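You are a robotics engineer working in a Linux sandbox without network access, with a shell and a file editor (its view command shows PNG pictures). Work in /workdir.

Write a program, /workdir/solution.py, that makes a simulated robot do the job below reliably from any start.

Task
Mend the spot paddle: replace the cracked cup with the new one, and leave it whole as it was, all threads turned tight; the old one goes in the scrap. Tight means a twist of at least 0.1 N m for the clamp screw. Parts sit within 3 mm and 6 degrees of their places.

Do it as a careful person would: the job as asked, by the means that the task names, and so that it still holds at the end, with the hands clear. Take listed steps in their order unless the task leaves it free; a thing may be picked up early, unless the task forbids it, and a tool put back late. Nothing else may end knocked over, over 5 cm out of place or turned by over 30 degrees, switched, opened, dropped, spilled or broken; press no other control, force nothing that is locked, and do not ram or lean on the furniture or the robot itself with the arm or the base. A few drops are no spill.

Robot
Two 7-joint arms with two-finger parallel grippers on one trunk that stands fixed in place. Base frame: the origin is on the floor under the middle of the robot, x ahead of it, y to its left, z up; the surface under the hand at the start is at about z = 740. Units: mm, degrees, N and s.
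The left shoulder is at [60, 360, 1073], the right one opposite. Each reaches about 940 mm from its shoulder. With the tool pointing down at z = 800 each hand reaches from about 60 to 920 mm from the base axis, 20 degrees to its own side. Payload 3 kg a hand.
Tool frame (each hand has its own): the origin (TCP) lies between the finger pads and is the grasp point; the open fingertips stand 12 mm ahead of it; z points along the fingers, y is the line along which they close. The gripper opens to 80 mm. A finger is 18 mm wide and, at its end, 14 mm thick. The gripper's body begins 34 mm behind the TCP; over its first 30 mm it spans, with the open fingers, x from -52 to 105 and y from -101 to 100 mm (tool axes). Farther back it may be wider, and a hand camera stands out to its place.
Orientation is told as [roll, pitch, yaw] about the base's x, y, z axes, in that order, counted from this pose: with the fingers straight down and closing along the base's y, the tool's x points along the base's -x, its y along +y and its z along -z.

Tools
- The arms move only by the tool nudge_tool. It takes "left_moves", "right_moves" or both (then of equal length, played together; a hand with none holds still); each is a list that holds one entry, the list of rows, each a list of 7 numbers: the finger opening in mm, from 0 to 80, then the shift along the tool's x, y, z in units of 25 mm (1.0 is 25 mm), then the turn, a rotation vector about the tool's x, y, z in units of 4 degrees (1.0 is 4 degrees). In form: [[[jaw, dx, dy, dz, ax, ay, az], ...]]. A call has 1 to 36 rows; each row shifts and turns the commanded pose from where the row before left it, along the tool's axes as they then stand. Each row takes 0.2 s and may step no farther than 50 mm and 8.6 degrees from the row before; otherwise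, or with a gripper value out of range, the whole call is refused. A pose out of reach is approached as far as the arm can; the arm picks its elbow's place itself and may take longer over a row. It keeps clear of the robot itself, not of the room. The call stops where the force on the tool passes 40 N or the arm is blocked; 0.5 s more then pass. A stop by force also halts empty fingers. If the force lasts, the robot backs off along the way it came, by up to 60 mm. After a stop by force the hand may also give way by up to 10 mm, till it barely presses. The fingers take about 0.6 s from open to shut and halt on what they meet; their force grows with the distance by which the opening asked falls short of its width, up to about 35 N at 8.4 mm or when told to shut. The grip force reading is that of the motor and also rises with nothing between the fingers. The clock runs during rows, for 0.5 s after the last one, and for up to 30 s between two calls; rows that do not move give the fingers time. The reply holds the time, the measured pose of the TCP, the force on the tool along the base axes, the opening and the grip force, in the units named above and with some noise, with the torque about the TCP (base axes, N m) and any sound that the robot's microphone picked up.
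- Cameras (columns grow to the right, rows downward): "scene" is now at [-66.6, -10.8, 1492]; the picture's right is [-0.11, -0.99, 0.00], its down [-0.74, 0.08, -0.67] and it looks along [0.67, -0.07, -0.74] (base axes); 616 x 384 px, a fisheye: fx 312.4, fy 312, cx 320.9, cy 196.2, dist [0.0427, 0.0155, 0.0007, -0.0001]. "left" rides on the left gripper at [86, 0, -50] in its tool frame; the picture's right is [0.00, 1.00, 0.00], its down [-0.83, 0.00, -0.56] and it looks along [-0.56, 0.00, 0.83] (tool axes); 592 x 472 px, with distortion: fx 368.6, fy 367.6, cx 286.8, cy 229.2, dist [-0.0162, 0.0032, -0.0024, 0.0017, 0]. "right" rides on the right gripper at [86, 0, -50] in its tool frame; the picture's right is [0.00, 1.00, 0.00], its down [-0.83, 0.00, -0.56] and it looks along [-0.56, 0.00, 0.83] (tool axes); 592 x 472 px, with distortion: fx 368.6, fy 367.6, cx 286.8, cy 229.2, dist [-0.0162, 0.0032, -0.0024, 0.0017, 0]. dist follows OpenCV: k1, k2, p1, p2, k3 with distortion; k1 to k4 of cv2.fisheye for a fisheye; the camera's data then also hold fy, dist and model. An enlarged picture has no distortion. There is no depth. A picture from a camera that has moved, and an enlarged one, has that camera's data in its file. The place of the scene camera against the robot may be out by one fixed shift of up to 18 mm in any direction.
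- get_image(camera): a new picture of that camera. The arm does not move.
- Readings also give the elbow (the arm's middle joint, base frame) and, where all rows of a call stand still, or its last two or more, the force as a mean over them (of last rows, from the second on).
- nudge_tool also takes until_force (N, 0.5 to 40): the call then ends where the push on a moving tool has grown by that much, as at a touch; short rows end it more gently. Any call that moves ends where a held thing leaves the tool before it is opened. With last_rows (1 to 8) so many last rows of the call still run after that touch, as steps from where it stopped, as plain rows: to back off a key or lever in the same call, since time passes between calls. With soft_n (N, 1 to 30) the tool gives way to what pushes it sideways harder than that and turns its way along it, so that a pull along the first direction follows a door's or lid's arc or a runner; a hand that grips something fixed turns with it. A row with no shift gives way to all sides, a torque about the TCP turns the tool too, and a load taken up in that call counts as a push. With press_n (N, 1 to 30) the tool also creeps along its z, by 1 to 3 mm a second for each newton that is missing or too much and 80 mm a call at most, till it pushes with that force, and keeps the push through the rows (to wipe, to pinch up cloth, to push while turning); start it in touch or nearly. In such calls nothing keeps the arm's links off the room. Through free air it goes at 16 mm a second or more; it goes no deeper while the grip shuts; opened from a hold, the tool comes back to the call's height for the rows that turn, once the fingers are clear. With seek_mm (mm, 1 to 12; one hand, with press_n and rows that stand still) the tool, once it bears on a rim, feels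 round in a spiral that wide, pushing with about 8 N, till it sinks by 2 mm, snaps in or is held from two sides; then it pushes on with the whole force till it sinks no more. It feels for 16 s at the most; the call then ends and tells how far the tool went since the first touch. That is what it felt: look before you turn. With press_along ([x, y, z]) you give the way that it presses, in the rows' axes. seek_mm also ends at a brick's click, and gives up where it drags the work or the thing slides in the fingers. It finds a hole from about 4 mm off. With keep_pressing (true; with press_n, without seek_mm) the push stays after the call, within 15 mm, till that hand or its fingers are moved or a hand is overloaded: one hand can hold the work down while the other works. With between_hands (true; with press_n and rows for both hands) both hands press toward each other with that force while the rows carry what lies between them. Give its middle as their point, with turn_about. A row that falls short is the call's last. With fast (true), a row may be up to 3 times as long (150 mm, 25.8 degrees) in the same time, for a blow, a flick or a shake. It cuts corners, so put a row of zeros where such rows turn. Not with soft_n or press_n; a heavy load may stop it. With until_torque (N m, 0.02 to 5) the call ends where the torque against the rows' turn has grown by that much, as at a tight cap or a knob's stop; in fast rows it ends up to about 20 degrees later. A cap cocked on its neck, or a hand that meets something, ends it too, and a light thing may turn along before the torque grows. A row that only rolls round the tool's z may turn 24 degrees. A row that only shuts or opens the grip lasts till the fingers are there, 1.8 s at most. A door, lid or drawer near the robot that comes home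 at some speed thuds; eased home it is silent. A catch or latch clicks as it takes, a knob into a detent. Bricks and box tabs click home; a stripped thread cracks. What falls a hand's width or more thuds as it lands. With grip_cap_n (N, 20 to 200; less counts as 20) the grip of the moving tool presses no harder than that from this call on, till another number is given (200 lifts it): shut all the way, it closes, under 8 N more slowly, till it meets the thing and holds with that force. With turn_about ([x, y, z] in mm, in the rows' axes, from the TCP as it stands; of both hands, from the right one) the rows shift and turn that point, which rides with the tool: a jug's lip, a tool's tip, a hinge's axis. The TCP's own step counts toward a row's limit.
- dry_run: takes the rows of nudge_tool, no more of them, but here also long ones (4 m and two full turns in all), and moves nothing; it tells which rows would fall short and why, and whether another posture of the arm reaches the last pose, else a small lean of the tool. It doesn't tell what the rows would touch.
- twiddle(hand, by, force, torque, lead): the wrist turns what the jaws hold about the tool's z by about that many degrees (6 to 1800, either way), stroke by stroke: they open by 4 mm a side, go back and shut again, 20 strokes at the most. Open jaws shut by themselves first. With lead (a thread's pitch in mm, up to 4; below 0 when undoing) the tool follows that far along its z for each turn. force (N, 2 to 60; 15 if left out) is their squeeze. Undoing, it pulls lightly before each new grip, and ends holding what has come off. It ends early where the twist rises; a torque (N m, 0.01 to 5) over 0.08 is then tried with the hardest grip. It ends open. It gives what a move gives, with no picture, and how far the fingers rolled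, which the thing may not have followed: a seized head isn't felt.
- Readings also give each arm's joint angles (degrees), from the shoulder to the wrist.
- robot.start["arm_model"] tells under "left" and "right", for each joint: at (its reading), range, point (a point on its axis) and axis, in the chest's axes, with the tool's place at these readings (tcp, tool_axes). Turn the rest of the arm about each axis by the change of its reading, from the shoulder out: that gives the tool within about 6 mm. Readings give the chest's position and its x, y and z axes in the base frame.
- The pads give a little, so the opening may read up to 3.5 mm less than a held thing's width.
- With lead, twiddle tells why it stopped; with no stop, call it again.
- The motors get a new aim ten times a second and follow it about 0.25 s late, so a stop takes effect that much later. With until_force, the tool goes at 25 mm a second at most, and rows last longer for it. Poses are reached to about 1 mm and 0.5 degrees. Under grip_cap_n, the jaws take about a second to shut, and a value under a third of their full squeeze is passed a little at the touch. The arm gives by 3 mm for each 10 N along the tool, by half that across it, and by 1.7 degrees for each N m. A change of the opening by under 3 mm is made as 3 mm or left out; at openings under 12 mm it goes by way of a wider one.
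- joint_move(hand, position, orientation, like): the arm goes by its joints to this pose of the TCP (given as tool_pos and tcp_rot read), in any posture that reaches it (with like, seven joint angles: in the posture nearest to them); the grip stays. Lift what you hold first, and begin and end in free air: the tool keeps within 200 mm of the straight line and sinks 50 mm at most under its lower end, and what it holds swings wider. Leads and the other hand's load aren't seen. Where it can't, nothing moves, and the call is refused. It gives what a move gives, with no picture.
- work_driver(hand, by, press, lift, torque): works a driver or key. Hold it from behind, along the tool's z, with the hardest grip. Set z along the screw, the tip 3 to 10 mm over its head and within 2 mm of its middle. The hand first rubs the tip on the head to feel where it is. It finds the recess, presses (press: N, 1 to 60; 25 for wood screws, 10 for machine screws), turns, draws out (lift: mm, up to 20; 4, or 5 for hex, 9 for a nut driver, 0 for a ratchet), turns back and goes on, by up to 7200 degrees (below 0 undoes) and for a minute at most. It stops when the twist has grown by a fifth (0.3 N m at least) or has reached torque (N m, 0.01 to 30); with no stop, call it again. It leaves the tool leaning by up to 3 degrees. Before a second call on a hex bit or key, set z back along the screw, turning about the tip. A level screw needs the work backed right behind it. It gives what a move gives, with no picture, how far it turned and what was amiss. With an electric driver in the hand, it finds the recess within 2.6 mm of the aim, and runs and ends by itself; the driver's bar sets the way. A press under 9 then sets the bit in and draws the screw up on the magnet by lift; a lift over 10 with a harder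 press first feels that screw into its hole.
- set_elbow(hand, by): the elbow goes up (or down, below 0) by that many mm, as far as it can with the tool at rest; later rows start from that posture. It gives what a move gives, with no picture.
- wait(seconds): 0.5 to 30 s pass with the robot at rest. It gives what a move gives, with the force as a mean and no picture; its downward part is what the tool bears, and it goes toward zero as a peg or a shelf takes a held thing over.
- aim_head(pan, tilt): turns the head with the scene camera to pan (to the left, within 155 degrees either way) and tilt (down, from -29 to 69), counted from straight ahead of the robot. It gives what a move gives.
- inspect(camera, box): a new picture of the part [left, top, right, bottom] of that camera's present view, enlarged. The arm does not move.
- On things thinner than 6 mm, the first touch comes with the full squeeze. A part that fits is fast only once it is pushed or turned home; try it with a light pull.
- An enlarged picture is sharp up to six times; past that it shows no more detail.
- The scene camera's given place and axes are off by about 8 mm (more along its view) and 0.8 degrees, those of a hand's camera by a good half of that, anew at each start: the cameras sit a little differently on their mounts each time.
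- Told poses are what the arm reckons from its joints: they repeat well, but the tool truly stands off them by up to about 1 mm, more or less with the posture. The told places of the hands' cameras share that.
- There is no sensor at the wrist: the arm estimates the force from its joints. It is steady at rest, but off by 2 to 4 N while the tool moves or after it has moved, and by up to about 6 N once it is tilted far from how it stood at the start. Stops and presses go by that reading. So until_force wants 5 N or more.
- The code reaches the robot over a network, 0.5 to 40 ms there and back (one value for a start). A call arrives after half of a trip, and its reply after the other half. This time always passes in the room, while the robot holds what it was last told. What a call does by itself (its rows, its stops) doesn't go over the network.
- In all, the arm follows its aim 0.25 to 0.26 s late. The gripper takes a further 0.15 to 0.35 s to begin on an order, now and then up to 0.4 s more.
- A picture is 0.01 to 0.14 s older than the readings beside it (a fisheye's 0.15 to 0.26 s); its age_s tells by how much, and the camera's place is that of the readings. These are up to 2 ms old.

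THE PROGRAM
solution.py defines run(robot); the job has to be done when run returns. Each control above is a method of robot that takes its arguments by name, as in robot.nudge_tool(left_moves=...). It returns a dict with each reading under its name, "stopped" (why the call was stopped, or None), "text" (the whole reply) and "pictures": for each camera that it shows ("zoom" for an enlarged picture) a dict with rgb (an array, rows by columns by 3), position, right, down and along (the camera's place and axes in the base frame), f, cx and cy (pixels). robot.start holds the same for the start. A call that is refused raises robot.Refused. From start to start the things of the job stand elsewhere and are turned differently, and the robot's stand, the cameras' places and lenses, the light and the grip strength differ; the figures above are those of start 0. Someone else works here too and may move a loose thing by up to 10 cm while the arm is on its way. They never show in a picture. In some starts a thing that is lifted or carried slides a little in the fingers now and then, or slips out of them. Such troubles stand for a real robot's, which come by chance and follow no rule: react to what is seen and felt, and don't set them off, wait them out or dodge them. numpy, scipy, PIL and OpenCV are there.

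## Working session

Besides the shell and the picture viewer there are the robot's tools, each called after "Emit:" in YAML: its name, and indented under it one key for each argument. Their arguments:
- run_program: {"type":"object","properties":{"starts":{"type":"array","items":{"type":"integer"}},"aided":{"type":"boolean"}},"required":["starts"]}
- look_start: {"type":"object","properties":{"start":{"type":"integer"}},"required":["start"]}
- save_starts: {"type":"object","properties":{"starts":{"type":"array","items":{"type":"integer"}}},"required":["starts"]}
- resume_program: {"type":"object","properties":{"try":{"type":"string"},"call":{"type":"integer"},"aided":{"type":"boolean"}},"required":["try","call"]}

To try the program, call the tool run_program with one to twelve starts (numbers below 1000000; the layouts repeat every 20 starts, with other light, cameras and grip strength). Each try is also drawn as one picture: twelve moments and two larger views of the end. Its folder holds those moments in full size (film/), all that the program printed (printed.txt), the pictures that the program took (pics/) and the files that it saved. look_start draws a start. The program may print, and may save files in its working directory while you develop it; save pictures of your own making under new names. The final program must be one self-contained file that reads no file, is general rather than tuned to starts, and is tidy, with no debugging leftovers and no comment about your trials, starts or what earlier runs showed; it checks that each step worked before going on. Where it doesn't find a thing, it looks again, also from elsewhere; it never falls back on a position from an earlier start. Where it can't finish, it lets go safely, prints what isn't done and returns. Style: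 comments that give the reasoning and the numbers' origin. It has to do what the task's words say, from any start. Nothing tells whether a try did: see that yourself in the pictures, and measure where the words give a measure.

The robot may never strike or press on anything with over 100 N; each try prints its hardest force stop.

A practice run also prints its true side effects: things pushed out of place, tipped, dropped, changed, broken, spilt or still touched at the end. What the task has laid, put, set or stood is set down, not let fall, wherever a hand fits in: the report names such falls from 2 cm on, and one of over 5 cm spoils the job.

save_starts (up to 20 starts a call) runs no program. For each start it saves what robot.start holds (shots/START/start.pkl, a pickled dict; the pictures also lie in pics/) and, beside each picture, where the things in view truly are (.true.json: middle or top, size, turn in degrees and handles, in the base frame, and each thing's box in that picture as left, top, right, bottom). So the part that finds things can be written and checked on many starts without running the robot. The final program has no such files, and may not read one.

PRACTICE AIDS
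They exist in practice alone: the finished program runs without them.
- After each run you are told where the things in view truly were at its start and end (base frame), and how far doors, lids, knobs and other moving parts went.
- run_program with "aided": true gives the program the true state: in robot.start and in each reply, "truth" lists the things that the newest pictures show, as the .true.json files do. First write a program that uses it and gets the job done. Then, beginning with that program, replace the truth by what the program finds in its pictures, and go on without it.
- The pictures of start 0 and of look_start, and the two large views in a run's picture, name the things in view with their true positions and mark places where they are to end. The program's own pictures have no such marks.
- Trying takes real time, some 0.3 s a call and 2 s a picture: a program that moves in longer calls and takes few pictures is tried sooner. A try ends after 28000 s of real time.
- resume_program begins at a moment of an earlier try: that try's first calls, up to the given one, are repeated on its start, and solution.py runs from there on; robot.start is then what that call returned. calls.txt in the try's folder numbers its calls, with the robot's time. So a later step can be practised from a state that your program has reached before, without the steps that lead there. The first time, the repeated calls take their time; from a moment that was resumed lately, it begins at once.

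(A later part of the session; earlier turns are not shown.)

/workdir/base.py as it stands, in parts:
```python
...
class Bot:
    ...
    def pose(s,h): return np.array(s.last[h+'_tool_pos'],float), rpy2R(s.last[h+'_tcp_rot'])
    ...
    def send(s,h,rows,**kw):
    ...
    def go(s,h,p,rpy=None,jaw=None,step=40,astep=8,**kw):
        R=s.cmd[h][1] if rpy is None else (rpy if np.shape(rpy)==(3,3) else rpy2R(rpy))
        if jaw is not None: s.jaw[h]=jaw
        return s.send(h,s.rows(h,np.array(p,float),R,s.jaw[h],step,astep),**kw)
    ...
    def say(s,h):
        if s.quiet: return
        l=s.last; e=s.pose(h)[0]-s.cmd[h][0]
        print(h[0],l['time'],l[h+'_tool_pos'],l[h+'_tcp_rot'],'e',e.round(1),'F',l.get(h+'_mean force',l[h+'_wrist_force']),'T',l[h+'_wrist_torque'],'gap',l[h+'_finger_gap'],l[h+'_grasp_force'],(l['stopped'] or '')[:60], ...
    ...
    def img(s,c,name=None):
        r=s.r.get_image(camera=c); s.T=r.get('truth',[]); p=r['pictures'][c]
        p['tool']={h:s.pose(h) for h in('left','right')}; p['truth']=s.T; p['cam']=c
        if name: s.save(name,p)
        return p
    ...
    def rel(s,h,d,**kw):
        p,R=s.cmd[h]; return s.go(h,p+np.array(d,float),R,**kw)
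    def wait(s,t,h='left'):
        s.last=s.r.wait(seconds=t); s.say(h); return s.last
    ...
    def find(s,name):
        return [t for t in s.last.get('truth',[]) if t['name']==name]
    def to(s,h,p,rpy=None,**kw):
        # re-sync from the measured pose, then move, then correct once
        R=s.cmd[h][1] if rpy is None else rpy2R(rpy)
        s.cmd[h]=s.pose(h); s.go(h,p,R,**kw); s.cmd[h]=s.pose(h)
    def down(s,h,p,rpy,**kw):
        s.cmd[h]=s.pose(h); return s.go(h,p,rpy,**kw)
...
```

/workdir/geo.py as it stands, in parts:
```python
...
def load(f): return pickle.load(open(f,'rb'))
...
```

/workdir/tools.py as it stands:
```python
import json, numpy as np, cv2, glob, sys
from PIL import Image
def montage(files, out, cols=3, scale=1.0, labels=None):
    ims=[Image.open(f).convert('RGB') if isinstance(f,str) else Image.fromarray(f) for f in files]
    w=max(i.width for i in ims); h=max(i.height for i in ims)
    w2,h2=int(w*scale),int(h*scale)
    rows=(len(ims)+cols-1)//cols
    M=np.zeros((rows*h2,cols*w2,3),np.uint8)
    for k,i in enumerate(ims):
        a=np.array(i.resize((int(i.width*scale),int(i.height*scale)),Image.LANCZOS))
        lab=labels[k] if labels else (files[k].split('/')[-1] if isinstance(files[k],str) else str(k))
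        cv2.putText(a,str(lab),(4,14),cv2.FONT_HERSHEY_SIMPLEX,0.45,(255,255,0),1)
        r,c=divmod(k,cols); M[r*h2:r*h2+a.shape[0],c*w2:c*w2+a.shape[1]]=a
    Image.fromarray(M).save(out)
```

View /workdir/runs/011_start0/film.png

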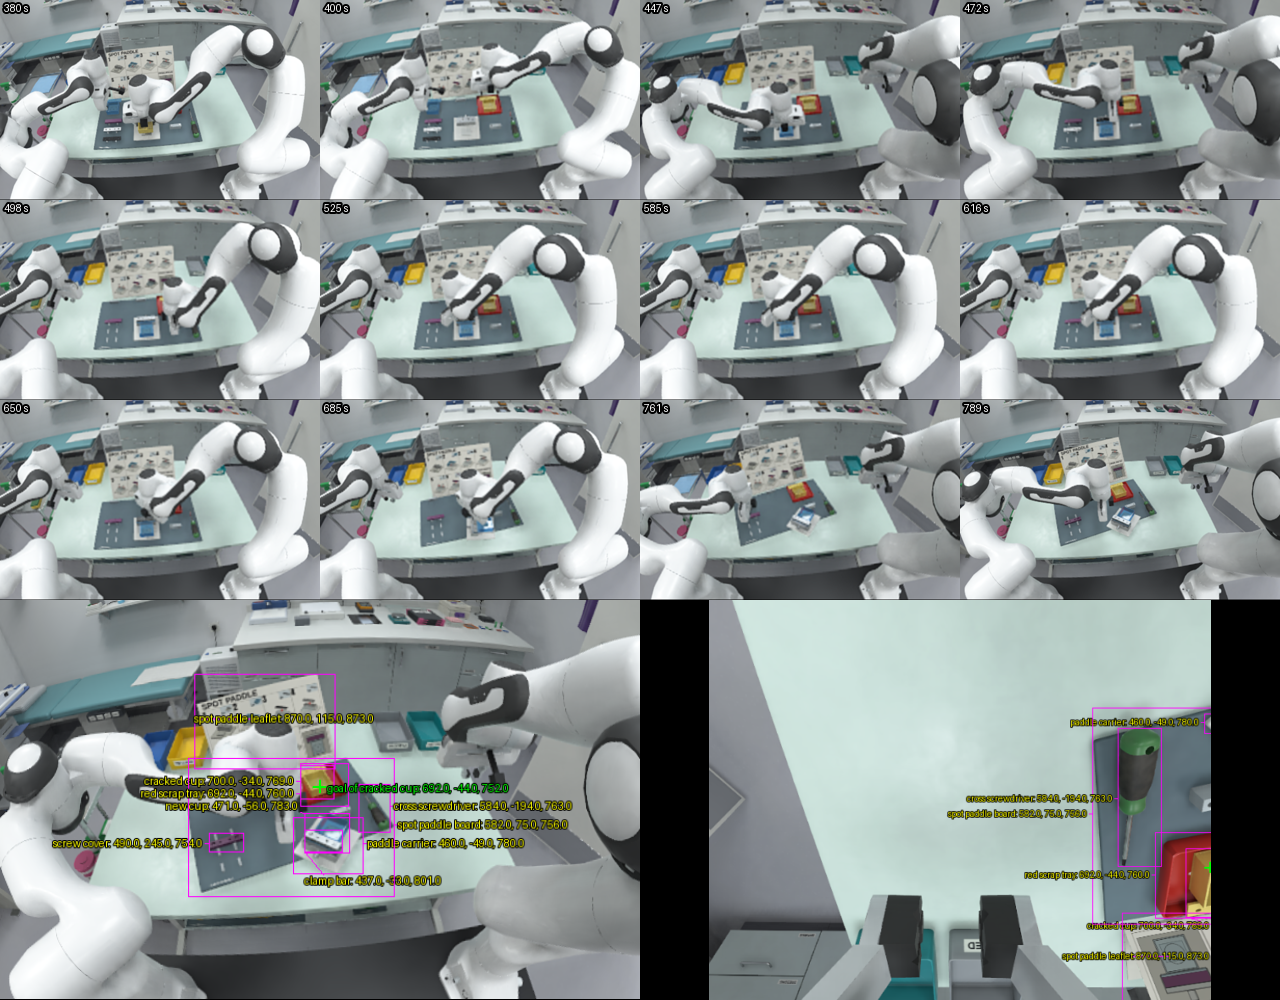

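```bash
cd /workdir; python3 -c "
from tools import *
montage(['runs/011_start0/film/08_650s.png','runs/011_start0/film/09_685s.png'],'tmp/m.png',2,1.3)
from PIL import Image
print(Image.open('runs/011_start0/film/08_650s.png').size)
"; ls runs/011_start0/pics | head -30; head -5 runs/011_start0/calls.txt; cat runs/013_start0/printed.txt | head -20 | cut -c1-200
```

```text
(640, 400)
428_right.json
428_right.png
436_right.json
436_right.png
506_right.json
506_right.png
513_right.json
513_right.png
584_left.json
584_left.png
591_left.json
591_left.png
614_left.json
614_left.png
1 1.8 s nudge_tool
2 4.7 s nudge_tool
3 4.7 s get_image
4 6.6 s nudge_tool
5 6.7 s get_image
r 676.6 [454.9, 13.8, 818.4] [0.0, 0.1, 129.9] e [0. 0. 0.] F [-0.6, 0.3, -1.5] T [-0.06, 0.01, -0.08] gap 18.4 0.0  
[-0.4, 33.0, 41.6, 125.9, -39.5, 34.8, -59.5]
r 678.6 [455.0, 13.4, 818.2] [-0.1, 0.0, 49.5] e [ 0.1 -0.4  0. ] F [1.1, -3.4, 2.7] T [-0.32, 0.0, -0.22] gap 9.5 34.6  
[14.9, 27.4, 26.7, 127.3, -24.4, 30.2, 10.9] None
   T clamp screw [456.0, 85.0, 796.0] -73.0 0 [783.0, 810.0]
   T clamp screw [455.0, 13.0, 798.0] 126.0 0 [785.0, 812.0]
   T screw cover [483.0, 238.0, 762.0] -90.0 0 [756.0, 768.0]
   T paddle carrier [427.0, 49.0, 780.0] -91.0 0 [748.0, 811.0]
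   T spot paddle board [485.0, 50.0, 756.0] -90.0 0 [740.0, 773.0]
   T cross screwdriver [435.0, -208.0, 763.0] 0.0 0 [748.0, 779.0]
r 680.9 [454.4, 14.4, 818.3] [0.0, 0.1, 130.0] e [-0.5  0.6  0.1] F [-0.9, 3.4, 1.3] T [-0.18, 0.09, -0.04] gap 17.5 0.0  
[0.9, 32.5, 40.4, 125.9, -38.2, 34.4, -60.4] None
   T clamp screw [456.0, 85.0, 796.0] -73.0 0 [783.0, 810.0]
   T clamp screw [455.0, 13.0, 798.0] 126.0 0 [784.0, 811.0]
   T screw cover [483.0, 238.0, 762.0] -90.0 0 [756.0, 768.0]
   T paddle carrier [427.0, 49.0, 780.0] -91.0 0 [748.0, 811.0]
   T spot paddle board [485.0, 50.0, 756.0] -90.0 0 [740.0, 773.0]
   T cross screwdriver [435.0, -208.0, 763.0] 0.0 0 [748.0, 779.0]
r 683.0 [455.5, 13.7, 818.1] [-0.1, -0.1, 49.2] e [ 0.6 -0.1  0.1] F [2.2, 0.0, 2.0] T [0.03, 0.0, -0.02] gap 9.7 34.7  
[16.3, 27.1, 25.3, 127.3, -23.2, 29.8, 10.4] None
```

View /workdir/tmp/m.png

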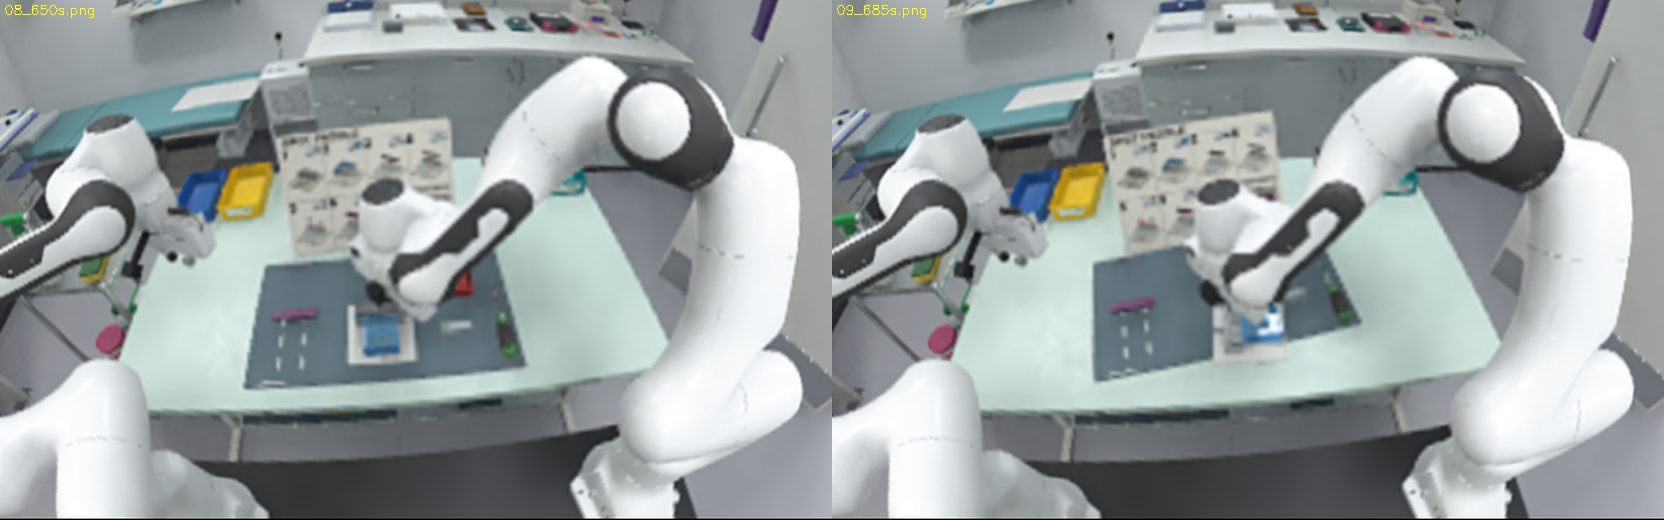

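```bash
cd /workdir; python3 -c "
from tools import *
ims=[np.array(Image.open(f'shots/{i}/pics/000_scene.png').convert('RGB'))[60:330,120:500] for i in range(20)]
montage(ims,'tmp/m.png',5,1.0)
import json
for i in range(20):
    T={}
    for c in('scene','left','right'):
        for t in json.load(open(f'shots/{i}/pics/000_{c}.true.json')):
            if 'centre' in t: T[t['name']]=t
    import pickle
    s=pickle.load(open(f'shots/{i}/start.pkl','rb'))
    g=lambda n:(T[n]['centre'],T[n]['yaw']) if n in T else None
    print(i,g('spot paddle board'),g('new cup'),g('spot paddle leaflet'),s['left_tool_pos'],s['right_tool_pos'],s['head pan, tilt'])
"
```

```text
0 None None None [596.4, 262.1, 1056.1] [620.1, -217.6, 1007.3] [-6.3, 47.9]
1 None None None [639.0, 161.7, 1097.4] [531.4, -340.2, 1011.5] [-26.6, 32.4]
2 None None None [452.5, 279.1, 1057.8] [627.2, -223.1, 1083.0] [3.0, 53.2]
3 None None None [532.9, 239.1, 1052.1] [603.8, -301.6, 1018.2] [-2.9, 54.9]
4 None None None [553.2, 122.3, 1025.9] [617.6, -305.4, 1026.8] [-19.2, 27.1]
5 None None None [481.3, 214.2, 1097.0] [473.7, -218.3, 1078.7] [1.2, 54.5]
6 None None None [682.5, 136.1, 1027.6] [529.7, -298.8, 1100.6] [-16.7, 53.5]
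7 None None None [652.0, 196.7, 993.9] [583.8, -247.7, 1008.9] [-7.0, 52.4]
8 None None None [478.9, 79.5, 1017.7] [472.5, -386.5, 1094.6] [-14.2, 55.5]
9 None None None [593.3, 320.7, 1047.8] [505.0, -245.8, 1062.4] [12.2, 50.9]
10 None None None [536.0, 194.4, 1033.0] [465.1, -237.0, 1000.2] [-3.8, 54.3]
11 None None None [633.7, 234.3, 1072.2] [521.1, -229.3, 1080.0] [-11.7, 40.6]
12 None None None [651.7, 213.7, 999.4] [573.4, -278.4, 1049.1] [-5.2, 55.1]
13 None None None [621.5, 235.5, 1044.3] [546.2, -338.3, 1098.8] [-6.9, 54.6]
14 None None None [614.5, 229.4, 1009.9] [507.7, -179.1, 1074.9] [-3.4, 53.2]
15 None None None [607.5, 253.3, 1031.8] [627.2, -279.2, 1060.5] [17.9, 37.0]
16 None None None [405.6, 68.2, 1085.6] [527.8, -327.3, 1052.2] [-12.9, 47.0]
17 None None None [684.3, 133.4, 1069.2] [505.7, -368.4, 999.0] [-29.7, 43.8]
18 None None None [531.3, 226.1, 1009.1] [484.5, -210.1, 1011.6] [34.4, 50.0]
19 None None None [663.4, 142.3, 1088.4] [431.3, -310.6, 1091.3] [20.2, 41.9]
```

View /workdir/tmp/m.png

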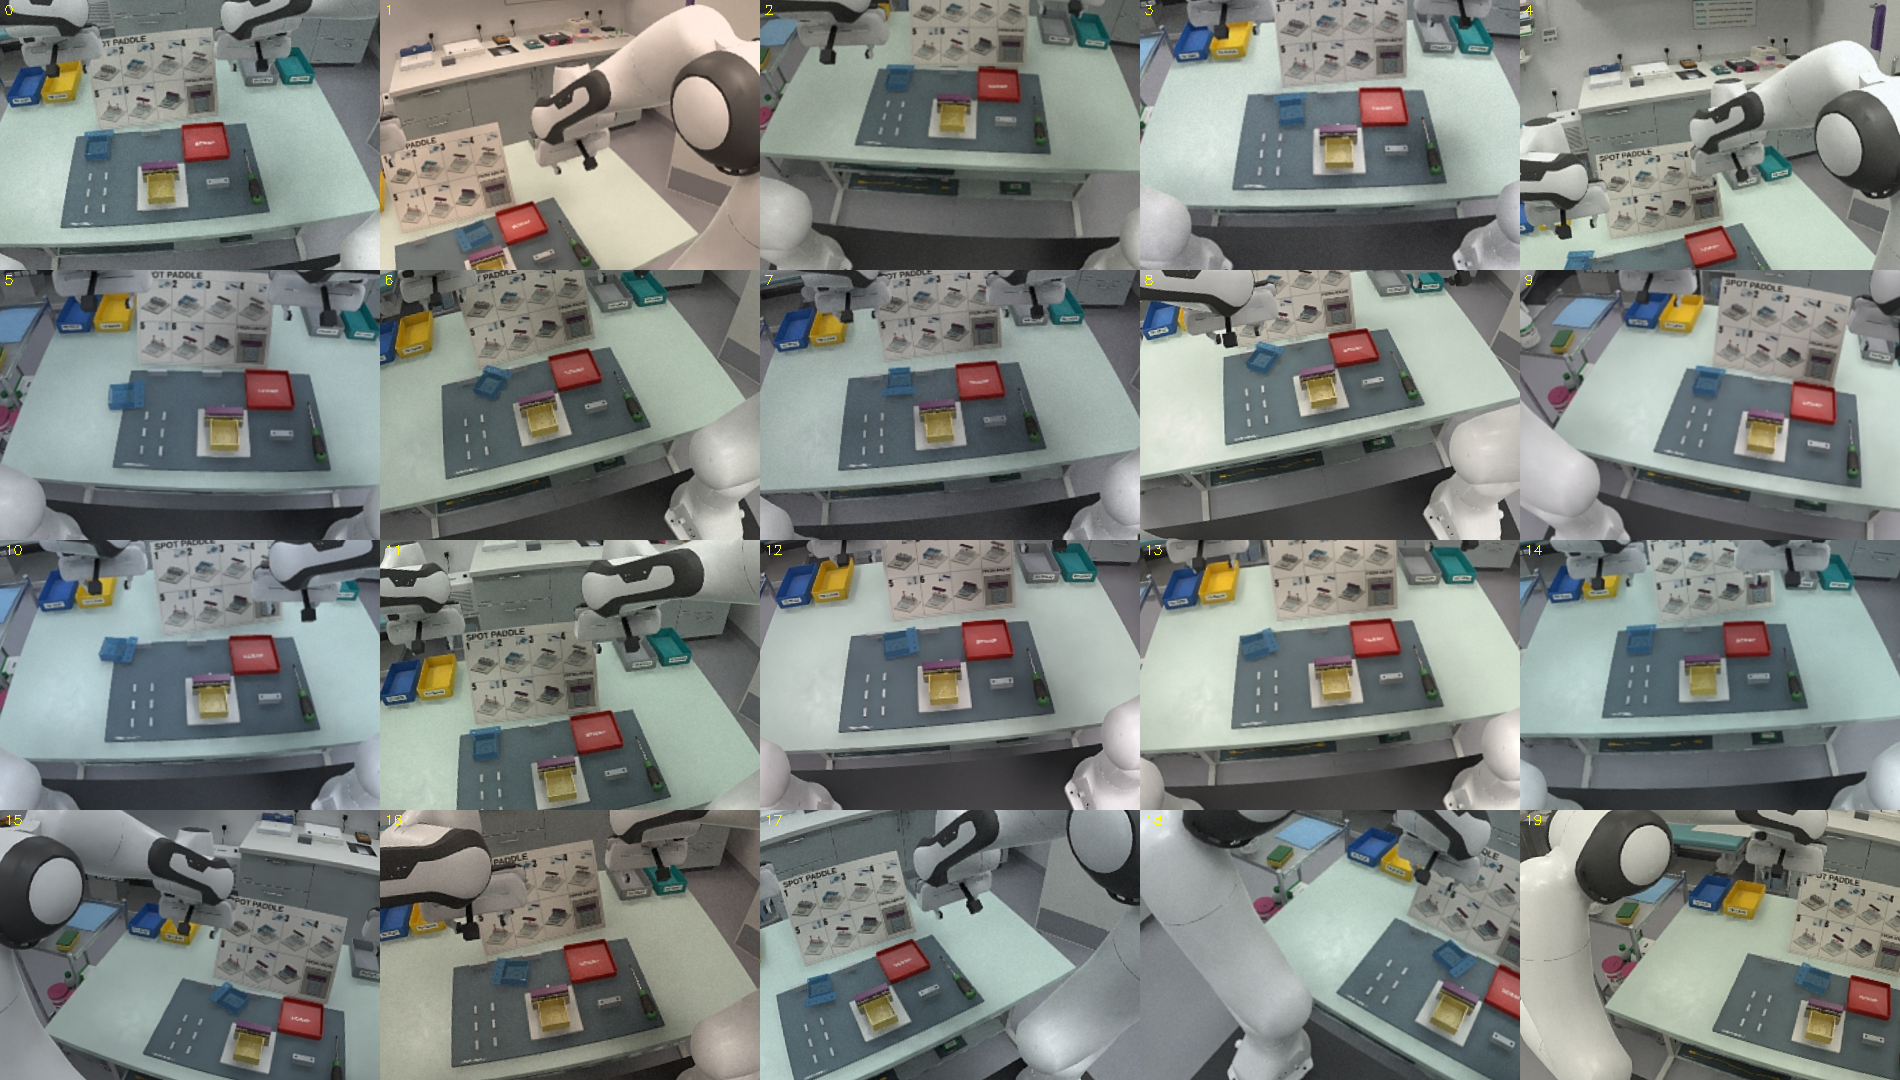

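```bash
cd /workdir; python3 -c "
from tools import *
f=['runs/003_start0/p1.png','runs/003_start0/p4.png','runs/003_start0/a1.png','runs/007_start0/a1.png','runs/007_start0/a1z.png','runs/008_start0/sz130.png']
montage(f,'tmp/m.png',3,1.0)
"; ls runs/003_start0 runs/010_start0 runs/006_start3| tr '\n' ' '
```

```text
runs/003_start0: a0.pkl a0.png a1.pkl a1.png a2.pkl a2.png a3.pkl a3.png a4.pkl a4.png a4z.pkl a4z.png a5.pkl a5.png calls.txt film film.png p1.pkl p1.png p1z.pkl p1z.png p2.pkl p2.png p2z.pkl p2z.png p3.pkl p3.png p3z.pkl p3z.png p4.pkl p4.png p4z.pkl p4z.png pics printed.txt solution.py  runs/006_start3: film film.png pics printed.txt solution.py  runs/010_start0: bare0.pkl bare0.png bare0z.pkl bare0z.png bare1.pkl bare1.png bare1z.pkl bare1z.png bare2.pkl bare2.png bare2z.pkl bare2z.png bare3.pkl bare3.png bare3z.pkl bare3z.png bare4.pkl bare4.png bare4z.pkl bare4z.png calls.txt clamp1.pkl clamp1.png clamp2.pkl clamp2.png film film.png n0.pkl n0.png n1.pkl n1.png n2.pkl n2.png n3.pkl n3.png n3z.pkl n3z.png n4.pkl n4.png n5.pkl n5.png new0.pkl new0.png new0z.pkl new0z.png new1.pkl new1.png new1z.pkl new1z.png new2.pkl new2.png new2z.pkl new2z.png new3.pkl new3.png new3z.pkl new3z.png o3.pkl o3.png pics printed.txt rubbe1.pkl rubbe1.png rubbe2.pkl rubbe2.png solution.py tray0.pkl tray0.png tray0z.pkl tray0z.png tray1.pkl tray1.png tray1z.pkl tray1z.png 
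```

View /workdir/tmp/m.png

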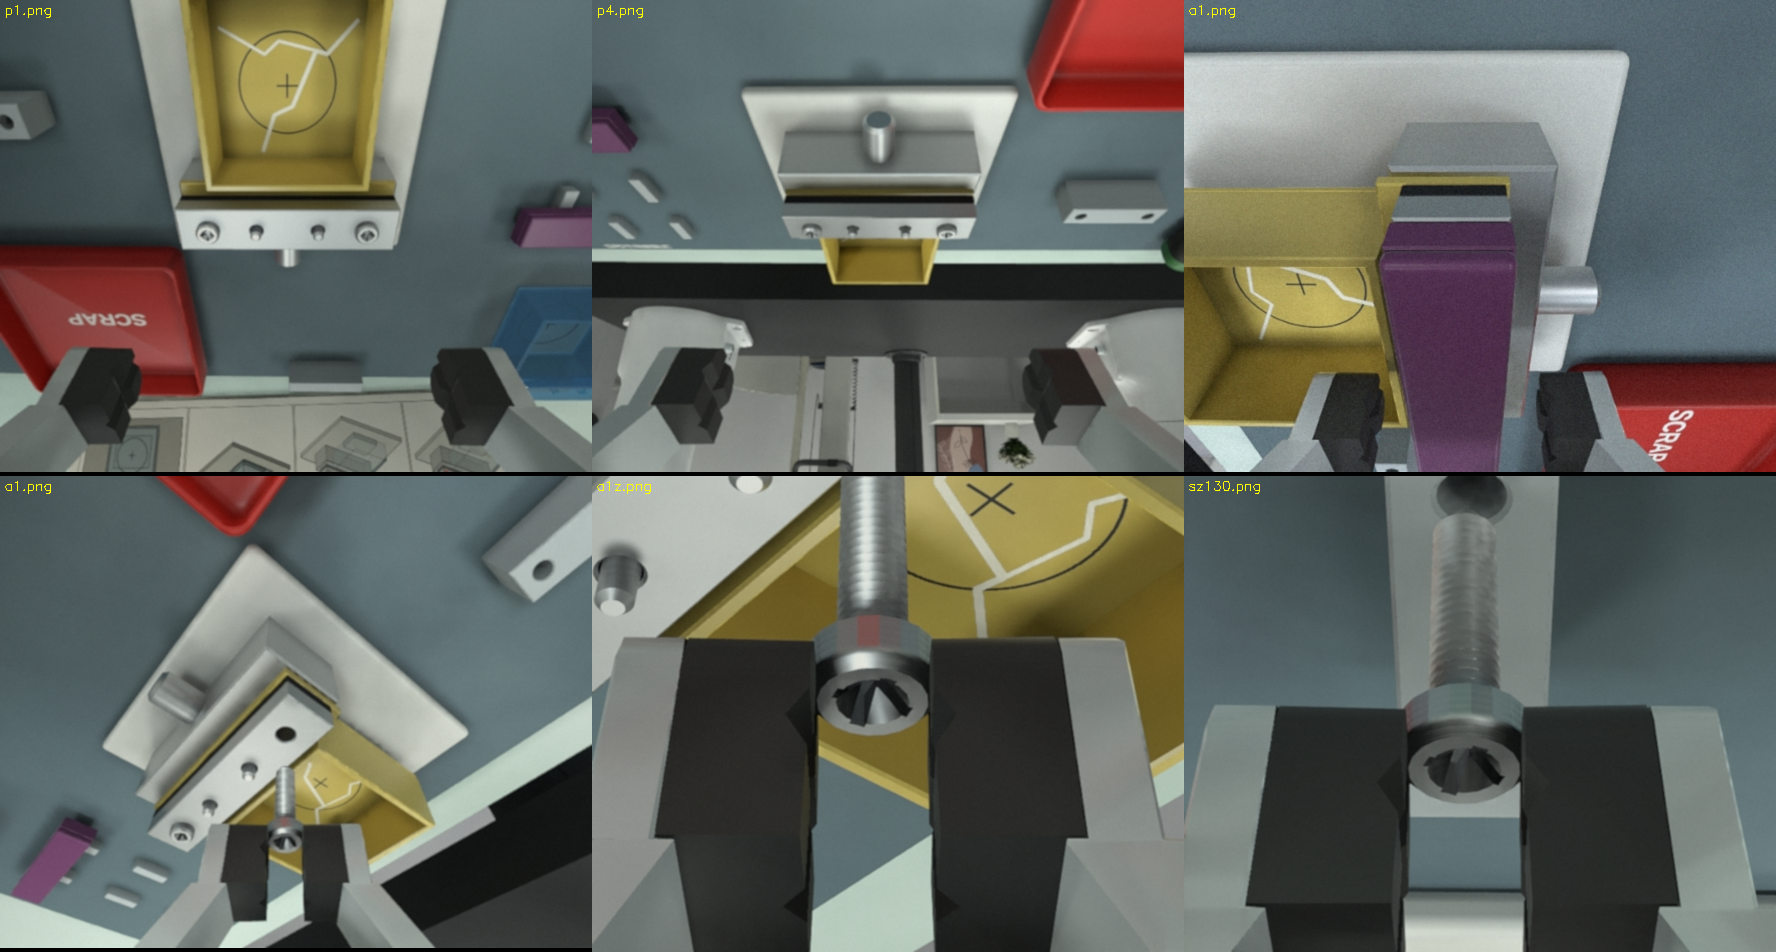

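```bash
cd /workdir; cat > ex.py <<'EOF'
def run(robot):
    b=Bot(robot); h='right'
    b.say(h); b.quiet=True
    def sc(): return min(b.find('clamp screw'),key=lambda t:abs(t['centre'][1]-86))
    b.rel(h,[0,0,1.0]); b.say(h)
    def tz(): return b.last['right_wrist_torque'][2]
    for i in range(10):
        b.send(h,[[0,0,0,0,0,0,0]]); t0=tz()
        b.send(h,[[0,0,0,0,0,0,2.5 if i<5 else 5]]*4); t1=tz(); g=b.last['right_finger_gap']; p=b.last['right_tool_pos']
        b.last=robot.wait(seconds=0.5); t2=tz()
        b.send(h,[[18,0,0,0,0,0,0]]); t3=tz()
        b.last=robot.wait(seconds=0.5); t4=tz()
        print(i,'shut',t0,'turned',t1,t2,'open',t3,t4,'gap',g,p,sc()['yaw'],b.find('paddle carrier')[0]['yaw'])
        b.send(h,[[18,0,0,0,0,0,-2.5 if i<5 else -5]]*4)
    b.send(h,[[18,0,0,0,0,0,5]]*2); b.say(h)
    for tq in (0.1,0.15,0.2,0.3):
        b.last=robot.twiddle(hand=h,by=25,force=60,torque=tq,lead=1); print(tq,b.last['text'][:700].split('time:')[0],b.last['stopped'],{k:v for k,v in b.last.items() if not k.startswith(('left','right_','chest','head','text','truth','pictures'))},b.last['right_tcp_rot'],sc()['yaw'],b.find('paddle carrier')[0]['yaw'])
        b.cmd[h]=b.pose(h); b.jaw[h]=18; b.go(h,b.pose(h)[0],[0,0,100])
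EOF
cat base.py ex.py > solution.py
```

```text
(no output)
```

Emit:
resume_program:
  try: "011_start0"
  call: 446
  aided: true

```text
start 0: the program ran to its end; ended at 733 s after 70 calls; force stops 0; side effects: none; picture: runs/014_start0/film.png
truly, at the start (base frame, mm): new cup middle [595.0, 250.0, 765.0], turned -90.0 degrees; clamp bar middle [455.0, 50.0, 801.0], turned -90.0 degrees; screw cover middle [455.0, 50.0, 813.0], turned -90.0 degrees; cracked cup middle [414.0, 50.0, 783.0], turned -90.0 degrees; scrap top [575.0, -90.0, 752.0], turned -90.0 degrees; red scrap tray middle [575.0, -90.0, 760.0], turned -90.0 degrees; cross screwdriver middle [435.0, -208.0, 763.0], turned 0.0 degrees; spot paddle leaflet middle [786.0, 60.0, 873.0], turned -86.0 degrees; spot paddle board middle [485.0, 50.0, 756.0], turned -90.0 degrees; paddle carrier middle [427.0, 50.0, 780.0], turned -90.0 degrees; grey sorting bin middle [950.0, -345.0, 767.0], turned -90.0 degrees
truly, at the end (base frame, mm): new cup middle [415.0, 49.0, 783.0], turned -90.0 degrees; rubber pad strip middle [455.0, 48.0, 794.0], turned -89.0 degrees; clamp bar middle [455.0, 48.0, 801.0], turned -89.0 degrees; clamp screw middle [456.0, 84.0, 796.0], turned -82.0 degrees; clamp screw middle [416.0, -130.0, 763.0], turned -114.0 degrees; screw cover middle [483.0, 238.0, 762.0], turned -90.0 degrees; cracked cup middle [575.0, -90.0, 769.0], turned -90.0 degrees; scrap top [575.0, -90.0, 752.0], turned -90.0 degrees; paddle carrier middle [427.0, 49.0, 780.0], turned -91.0 degrees; spot paddle board middle [485.0, 50.0, 756.0], turned -90.0 degrees; red scrap tray middle [575.0, -90.0, 760.0], turned -90.0 degrees; cross screwdriver middle [435.0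, -208.0, 763.0], turned 0.0 degrees; spot paddle leaflet middle [786.0, 60.0, 873.0], turned -86.0 degrees
r 619.6 [455.8, 85.1, 818.1] [0.0, 0.2, 129.9] e [0. 0. 0.] F [0.1, 0.9, 5.6] T [-0.05, 0.21, -0.11] gap 18.2 0.0  
0 shut -0.14 turned 0.02 0.01 open -0.12 -0.12 gap 9.5 [455.4, 85.0, 818.1] -74.0 -91.0
1 shut -0.11 turned -0.01 -0.03 open -0.06 -0.06 gap 9.5 [455.4, 84.4, 818.1] -75.0 -91.0
2 shut -0.16 turned -0.13 -0.16 open -0.23 -0.23 gap 9.5 [455.3, 84.4, 818.2] -76.0 -91.0
3 shut -0.14 turned 0.04 0.02 open -0.05 -0.04 gap 9.7 [455.5, 84.3, 818.1] -77.0 -91.0
4 shut -0.07 turned 0.12 0.08 open 0.03 0.04 gap 9.7 [455.5, 84.5, 818.1] -77.0 -91.0
5 shut -0.09 turned 0.09 0.08 open -0.04 -0.04 gap 9.5 [455.9, 84.5, 818.2] -79.0 -91.0
6 shut -0.22 turned -0.05 -0.07 open -0.11 -0.11 gap 9.7 [456.0, 84.6, 818.2] -80.0 -91.0
7 shut -0.08 turned -0.03 -0.05 open -0.1 -0.09 gap 9.7 [455.8, 84.8, 818.1] -81.0 -91.0
8 shut -0.16 turned 0.01 -0.04 open -0.1 -0.09 gap 9.7 [455.9, 84.8, 818.1] -83.0 -91.0
9 shut -0.1 turned -0.1 -0.1 open -0.2 -0.21 gap 9.7 [456.0, 84.9, 818.3] -83.0 -91.0
0.1  the twist at the wrist rose to the torque asked for {'stopped': 'the twist at the wrist rose to the torque asked for', 'time': 710.8, 'fingers rolled': 2.0, 'strokes': 2} [0.0, 0.1, 79.9] -82.0 -91.0
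0.15  None {'stopped': None, 'time': 718.0, 'fingers rolled': 25.0, 'strokes': 1} [-0.1, 0.1, 74.7] -82.0 -91.0
0.2  None {'stopped': None, 'time': 724.8, 'fingers rolled': 25.0, 'strokes': 1} [0.2, 0.0, 75.0] -82.0 -91.0
0.3  None {'stopped': None, 'time': 731.5, 'fingers rolled': 25.0, 'strokes': 1} [0.0, 0.0, 75.2] -82.0 -91.0
```

```bash
cd /workdir; cat runs/014*/printed.txt | cut -c1-600
```

```text
r 619.6 [455.8, 85.1, 818.1] [0.0, 0.2, 129.9] e [0. 0. 0.] F [0.1, 0.9, 5.6] T [-0.05, 0.21, -0.11] gap 18.2 0.0  
0 shut -0.14 turned 0.02 0.01 open -0.12 -0.12 gap 9.5 [455.4, 85.0, 818.1] -74.0 -91.0
1 shut -0.11 turned -0.01 -0.03 open -0.06 -0.06 gap 9.5 [455.4, 84.4, 818.1] -75.0 -91.0
2 shut -0.16 turned -0.13 -0.16 open -0.23 -0.23 gap 9.5 [455.3, 84.4, 818.2] -76.0 -91.0
3 shut -0.14 turned 0.04 0.02 open -0.05 -0.04 gap 9.7 [455.5, 84.3, 818.1] -77.0 -91.0
4 shut -0.07 turned 0.12 0.08 open 0.03 0.04 gap 9.7 [455.5, 84.5, 818.1] -77.0 -91.0
5 shut -0.09 turned 0.09 0.08 open -0.04 -0.04 gap 9.5 [455.9, 84.5, 818.2] -79.0 -91.0
6 shut -0.22 turned -0.05 -0.07 open -0.11 -0.11 gap 9.7 [456.0, 84.6, 818.2] -80.0 -91.0
7 shut -0.08 turned -0.03 -0.05 open -0.1 -0.09 gap 9.7 [455.8, 84.8, 818.1] -81.0 -91.0
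8 shut -0.16 turned 0.01 -0.04 open -0.1 -0.09 gap 9.7 [455.9, 84.8, 818.1] -83.0 -91.0
9 shut -0.1 turned -0.1 -0.1 open -0.2 -0.21 gap 9.7 [456.0, 84.9, 818.3] -83.0 -91.0
0.1  the twist at the wrist rose to the torque asked for {'stopped': 'the twist at the wrist rose to the torque asked for', 'time': 710.8, 'fingers rolled': 2.0, 'strokes': 2} [0.0, 0.1, 79.9] -82.0 -91.0
0.15  None {'stopped': None, 'time': 718.0, 'fingers rolled': 25.0, 'strokes': 1} [-0.1, 0.1, 74.7] -82.0 -91.0
0.2  None {'stopped': None, 'time': 724.8, 'fingers rolled': 25.0, 'strokes': 1} [0.2, 0.0, 75.0] -82.0 -91.0
0.3  None {'stopped': None, 'time': 731.5, 'fingers rolled': 25.0, 'strokes': 1} [0.0, 0.0, 75.2] -82.0 -91.0
```

```bash
cd /workdir; cat > ex.py <<'EOF'
def run(robot):
    b=Bot(robot); h='right'
    b.say(h); b.quiet=True
    def sc(): return min(b.find('clamp screw'),key=lambda t:abs(t['centre'][1]-86))
    b.rel(h,[0,0,1.0]); b.say(h)
    def tz(): return b.last['right_wrist_torque'][2]
    def step(a,n=1):
        b.send(h,[[0,0,0,0,0,0,0]]); t0=tz()
        b.send(h,[[0,0,0,0,0,0,a/4/n]]*n); t1=tz(); g=b.last['right_finger_gap']; p=b.last['right_tool_pos']; y=sc()['yaw']
        b.send(h,[[18,0,0,0,0,0,0]]); t3=tz()
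        print(a,'held',round(t1-t3,2),'rise',round(t1-t0,2),'gap',g,p,b.last['right_tcp_rot'][2],'screw',y,sc()['yaw'],b.find('paddle carrier')[0]['yaw'])
    def back(a): b.send(h,[[18,0,0,0,0,0,-a/16]]*4)
    step(50,3); back(50)
    for k in range(3):
        for i in range(8): step(10)
        back(80)
    for k in range(4): step(80,4); back(80)
    back(-80)
    for k in range(2):
        for i in range(8): step(-10)
        back(-80)
EOF
cat base.py ex.py > solution.py
```

```text
(no output)
```

Emit:
resume_program:
  try: "011_start0"
  call: 424
  aided: true

```text
start 0: the program ran to its end; ended at 758 s after 147 calls; force stops 0; side effects: spotp clamp is still touched; picture: runs/015_start0/film.png
truly, at the start (base frame, mm): new cup middle [595.0, 250.0, 765.0], turned -90.0 degrees; clamp bar middle [455.0, 50.0, 801.0], turned -90.0 degrees; screw cover middle [455.0, 50.0, 813.0], turned -90.0 degrees; cracked cup middle [414.0, 50.0, 783.0], turned -90.0 degrees; scrap top [575.0, -90.0, 752.0], turned -90.0 degrees; red scrap tray middle [575.0, -90.0, 760.0], turned -90.0 degrees; cross screwdriver middle [435.0, -208.0, 763.0], turned 0.0 degrees; spot paddle leaflet middle [786.0, 60.0, 873.0], turned -86.0 degrees; spot paddle board middle [485.0, 50.0, 756.0], turned -90.0 degrees; paddle carrier middle [427.0, 50.0, 780.0], turned -90.0 degrees; grey sorting bin middle [950.0, -345.0, 767.0], turned -90.0 degrees
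truly, at the end (base frame, mm): new cup middle [414.0, 50.0, 783.0], turned -90.0 degrees; rubber pad strip middle [455.0, 49.0, 794.0], turned -90.0 degrees; clamp bar middle [455.0, 50.0, 801.0], turned -89.0 degrees; clamp screw middle [455.0, 86.0, 796.0], turned -32.0 degrees; clamp screw middle [415.0, -130.0, 763.0], turned -114.0 degrees; screw cover middle [483.0, 238.0, 762.0], turned -90.0 degrees; cracked cup middle [575.0, -90.0, 769.0], turned -90.0 degrees; scrap top [575.0, -90.0, 752.0], turned -90.0 degrees; paddle carrier middle [427.0, 50.0, 780.0], turned -90.0 degrees; spot paddle board middle [485.0, 50.0, 756.0], turned -90.0 degrees; red scrap tray middle [575.0, -90.0, 760.0], turned -90.0 degrees; cross screwdriver middle [435.0, -208.0, 763.0], turned 0.0 degrees; spot paddle leaflet middle [786.0, 60.0, 873.0], turned -86.0 degrees
w -49.0 -49.0 -90.0
10 held 0.03 rise 0.06 gap 9.5 [455.0, 85.7, 818.2] 59.4 screw -49.0 -49.0 -90.0
10 held 0.09 rise 0.05 gap 9.5 [454.8, 85.5, 818.2] 49.7 screw -50.0 -50.0 -90.0
10 held 0.01 rise 0.07 gap 9.5 [455.4, 84.6, 818.2] 120.1 screw -50.0 -50.0 -90.0
10 held 0.09 rise 0.12 gap 9.5 [455.2, 84.6, 818.2] 109.7 screw -50.0 -50.0 -90.0
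10 held 0.08 rise 0.23 gap 9.3 [454.9, 84.8, 818.2] 100.0 screw -51.0 -51.0 -90.0
10 held 0.1 rise 0.13 gap 9.5 [454.8, 85.5, 818.6] 89.8 screw -51.0 -51.0 -90.0
10 held 0.05 rise -0.21 gap 9.7 [454.8, 85.4, 818.6] 79.8 screw -52.0 -52.0 -90.0
10 held 0.01 rise 0.15 gap 9.5 [454.9, 85.7, 818.6] 69.6 screw -52.0 -52.0 -90.0
10 held 0.03 rise 0.1 gap 9.3 [454.9, 85.8, 818.6] 59.7 screw -52.0 -52.0 -90.0
10 held 0.11 rise 0.02 gap 9.7 [454.9, 85.5, 818.6] 49.8 screw -53.0 -53.0 -90.0
80 held 0.07 rise 0.14 gap 9.5 [454.7, 85.5, 818.5] 50.1 screw -56.0 -56.0 -90.0
80 held 0.02 rise -0.01 gap 9.5 [455.0, 85.6, 818.4] 50.3 screw -59.0 -59.0 -90.0
80 held 0.05 rise 0.07 gap 9.3 [455.2, 86.0, 818.2] 50.1 screw -62.0 -61.0 -90.0
80 held 0.02 rise -0.03 gap 9.3 [455.1, 85.7, 818.1] 50.1 screw -65.0 -65.0 -90.0
-10 held -0.13 rise -0.14 gap 9.5 [455.0, 85.8, 818.1] 59.8 screw -62.0 -62.0 -90.0
-10 held -0.09 rise -0.01 gap 9.7 [455.1, 85.7, 818.2] 69.6 screw -61.0 -61.0 -90.0
-10 held -0.12 rise -0.13 gap 9.7 [454.7, 84.6, 818.3] 79.7 screw -60.0 -60.0 -90.0
-10 held -0.02 rise -0.18 gap 9.5 [454.8, 85.1, 818.3] 89.7 screw -60.0 -60.0 -90.0
-10 held -0.12 rise -0.02 gap 9.3 [455.1, 85.3, 818.3] 99.7 screw -60.0 -60.0 -90.0
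-10 held -0.05 rise -0.19 gap 9.7 [455.1, 85.7, 818.3] 109.7 screw -59.0 -59.0 -90.0
-10 held 0.04 rise 0.08 gap 9.7 [455.3, 85.3, 818.1] 119.7 screw -56.0 -56.0 -90.0
-10 held -0.18 rise -0.04 gap 9.7 [455.6, 85.0, 818.2] 129.6 screw -55.0 -55.0 -90.0
-10 held -0.03 rise 0.02 gap 9.3 [454.5, 85.1, 818.2] 59.1 screw -51.0 -51.0 -90.0
-10 held -0.05 rise -0.18 gap 9.3 [454.7, 85.0, 818.2] 69.5 screw -48.0 -48.0 -90.0
-10 held -0.05 rise -0.12 gap 9.5 [454.9, 85.2, 818.2] 79.6 screw -44.0 -44.0 -90.0
-10 held -0.05 rise 0.17 gap 9.7 [455.2, 85.2, 818.3] 89.5 screw -43.0 -43.0 -90.0
-10 held -0.02 rise -0.15 gap 9.7 [455.2, 85.5, 818.3] 99.6 screw -40.0 -40.0 -90.0
-10 held 0.01 rise 0.15 gap 9.3 [455.4, 85.0, 818.3] 109.9 screw -37.0 -37.0 -90.0
-10 held -0.02 rise -0.1 gap 9.3 [455.7, 84.9, 818.3] 119.8 screw -36.0 -36.0 -90.0
-10 held -0.02 rise 0.02 gap 9.5 [455.7, 85.1, 818.3] 129.6 screw -32.0 -32.0 -90.0
```

```bash
cd /workdir; cat runs/015*/printed.txt | cut -c1-200
```

```text
r 584.1 [455.1, 85.3, 818.3] [0.2, -0.3, 129.8] e [0. 0. 0.] F [-0.5, -0.5, 6.0] T [-0.16, 0.19, -0.23] gap 17.5 0.0  
50 held 0.06 rise 0.23 gap 9.7 [454.6, 85.1, 818.3] 79.8 screw 1.0 1.0 -90.0
10 held 0.0 rise -0.14 gap 9.5 [455.0, 85.2, 818.2] 120.2 screw -9.0 -9.0 -90.0
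10 held 0.05 rise 0.2 gap 9.5 [454.9, 85.1, 818.3] 109.7 screw -19.0 -19.0 -90.0
10 held 0.07 rise 0.06 gap 9.5 [454.8, 85.1, 818.2] 99.6 screw -27.0 -27.0 -90.0
10 held 0.03 rise 0.03 gap 9.5 [454.7, 85.3, 818.2] 89.8 screw -30.0 -30.0 -90.0
10 held 0.01 rise -0.01 gap 9.3 [454.8, 85.1, 818.5] 79.9 screw -32.0 -32.0 -90.0
10 held 0.01 rise 0.02 gap 9.5 [454.8, 85.4, 818.5] 69.8 screw -35.0 -35.0 -90.0
10 held 0.1 rise 0.1 gap 9.7 [454.8, 85.4, 818.5] 59.9 screw -41.0 -41.0 -90.0
10 held 0.03 rise 0.11 gap 9.7 [454.8, 85.5, 818.5] 49.8 screw -43.0 -43.0 -90.0
10 held 0.08 rise -0.02 gap 9.5 [455.3, 84.9, 818.2] 120.3 screw -44.0 -44.0 -90.0
10 held 0.11 rise 0.26 gap 9.3 [455.0, 85.0, 818.2] 109.9 screw -46.0 -46.0 -90.0
10 held 0.08 rise -0.07 gap 9.5 [454.9, 85.2, 818.2] 99.8 screw -48.0 -48.0 -90.0
10 held 0.03 rise 0.23 gap 9.7 [455.0, 85.5, 818.2] 89.8 screw -48.0 -48.0 -90.0
10 held 0.02 rise -0.19 gap 9.5 [454.9, 85.6, 818.3] 79.9 screw -49.0 -49.0 -90.0
10 held 0.05 rise 0.16 gap 9.5 [454.9, 85.5, 818.2] 69.7 screw -49.0 -49.0 -90.0
10 held 0.03 rise 0.06 gap 9.5 [455.0, 85.7, 818.2] 59.4 screw -49.0 -49.0 -90.0
10 held 0.09 rise 0.05 gap 9.5 [454.8, 85.5, 818.2] 49.7 screw -50.0 -50.0 -90.0
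10 held 0.01 rise 0.07 gap 9.5 [455.4, 84.6, 818.2] 120.1 screw -50.0 -50.0 -90.0
10 held 0.09 rise 0.12 gap 9.5 [455.2, 84.6, 818.2] 109.7 screw -50.0 -50.0 -90.0
10 held 0.08 rise 0.23 gap 9.3 [454.9, 84.8, 818.2] 100.0 screw -51.0 -51.0 -90.0
10 held 0.1 rise 0.13 gap 9.5 [454.8, 85.5, 818.6] 89.8 screw -51.0 -51.0 -90.0
10 held 0.05 rise -0.21 gap 9.7 [454.8, 85.4, 818.6] 79.8 screw -52.0 -52.0 -90.0
10 held 0.01 rise 0.15 gap 9.5 [454.9, 85.7, 818.6] 69.6 screw -52.0 -52.0 -90.0
10 held 0.03 rise 0.1 gap 9.3 [454.9, 85.8, 818.6] 59.7 screw -52.0 -52.0 -90.0
10 held 0.11 rise 0.02 gap 9.7 [454.9, 85.5, 818.6] 49.8 screw -53.0 -53.0 -90.0
80 held 0.07 rise 0.14 gap 9.5 [454.7, 85.5, 818.5] 50.1 screw -56.0 -56.0 -90.0
80 held 0.02 rise -0.01 gap 9.5 [455.0, 85.6, 818.4] 50.3 screw -59.0 -59.0 -90.0
80 held 0.05 rise 0.07 gap 9.3 [455.2, 86.0, 818.2] 50.1 screw -62.0 -61.0 -90.0
80 held 0.02 rise -0.03 gap 9.3 [455.1, 85.7, 818.1] 50.1 screw -65.0 -65.0 -90.0
-10 held -0.13 rise -0.14 gap 9.5 [455.0, 85.8, 818.1] 59.8 screw -62.0 -62.0 -90.0
-10 held -0.09 rise -0.01 gap 9.7 [455.1, 85.7, 818.2] 69.6 screw -61.0 -61.0 -90.0
-10 held -0.12 rise -0.13 gap 9.7 [454.7, 84.6, 818.3] 79.7 screw -60.0 -60.0 -90.0
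-10 held -0.02 rise -0.18 gap 9.5 [454.8, 85.1, 818.3] 89.7 screw -60.0 -60.0 -90.0
-10 held -0.12 rise -0.02 gap 9.3 [455.1, 85.3, 818.3] 99.7 screw -60.0 -60.0 -90.0
-10 held -0.05 rise -0.19 gap 9.7 [455.1, 85.7, 818.3] 109.7 screw -59.0 -59.0 -90.0
-10 held 0.04 rise 0.08 gap 9.7 [455.3, 85.3, 818.1] 119.7 screw -56.0 -56.0 -90.0
-10 held -0.18 rise -0.04 gap 9.7 [455.6, 85.0, 818.2] 129.6 screw -55.0 -55.0 -90.0
-10 held -0.03 rise 0.02 gap 9.3 [454.5, 85.1, 818.2] 59.1 screw -51.0 -51.0 -90.0
-10 held -0.05 rise -0.18 gap 9.3 [454.7, 85.0, 818.2] 69.5 screw -48.0 -48.0 -90.0
-10 held -0.05 rise -0.12 gap 9.5 [454.9, 85.2, 818.2] 79.6 screw -44.0 -44.0 -90.0
-10 held -0.05 rise 0.17 gap 9.7 [455.2, 85.2, 818.3] 89.5 screw -43.0 -43.0 -90.0
-10 held -0.02 rise -0.15 gap 9.7 [455.2, 85.5, 818.3] 99.6 screw -40.0 -40.0 -90.0
-10 held 0.01 rise 0.15 gap 9.3 [455.4, 85.0, 818.3] 109.9 screw -37.0 -37.0 -90.0
-10 held -0.02 rise -0.1 gap 9.3 [455.7, 84.9, 818.3] 119.8 screw -36.0 -36.0 -90.0
-10 held -0.02 rise 0.02 gap 9.5 [455.7, 85.1, 818.3] 129.6 screw -32.0 -32.0 -90.0
```

```bash
cd /workdir; cat > ex.py <<'EOF'
def run(robot):
    b=Bot(robot); h='right'
    b.say(h)
    def sc(): return min(b.find('clamp screw'),key=lambda t:abs(t['centre'][1]-86))
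    if b.pose(h)[0][2]>850:
        b.to('left',[450,400,1000],[0,0,0]); b.to(h,[455,86,860],[0,0,130],jaw=18)
    else: b.rel(h,[0,0,20]); b.to(h,[455,86,840],[0,0,130])
    b.img(h); b.down(h,[455,86,825],[0,0,130],step=5); b.down(h,[455,86,819],[0,0,130],step=2)
    b.quiet=True
    def tz(): return b.last['right_wrist_torque'][2]
    def step(a,n=1):
        b.send(h,[[0,0,0,0,0,0,0]]); t0=tz()
        b.send(h,[[0,0,0,0,0,0,a/4/n]]*n); t1=tz(); g=b.last['right_finger_gap']; p=b.last['right_tool_pos']; y=sc()['yaw']; F=b.last['right_wrist_force']
        b.send(h,[[18,0,0,0,0,0,0]]); t3=tz()
        print(a,'held',round(t1-t3,2),'rise',round(t1-t0,2),'gap',g,p,F,b.last['right_tcp_rot'][2],'screw',sc()['yaw'],b.find('paddle carrier')[0]['yaw'])
    def back(a): b.send(h,[[18,0,0,0,0,0,-a/16]]*4)
    for k in range(2):
        for i in range(4): step(20)
        back(80)
    for k in range(4): step(80,4); back(80)
    back(-80)
    for k in range(2):
        for i in range(4): step(-20)
        back(-80)
EOF
cat base.py ex.py > solution.py
```

```text
(no output)
```

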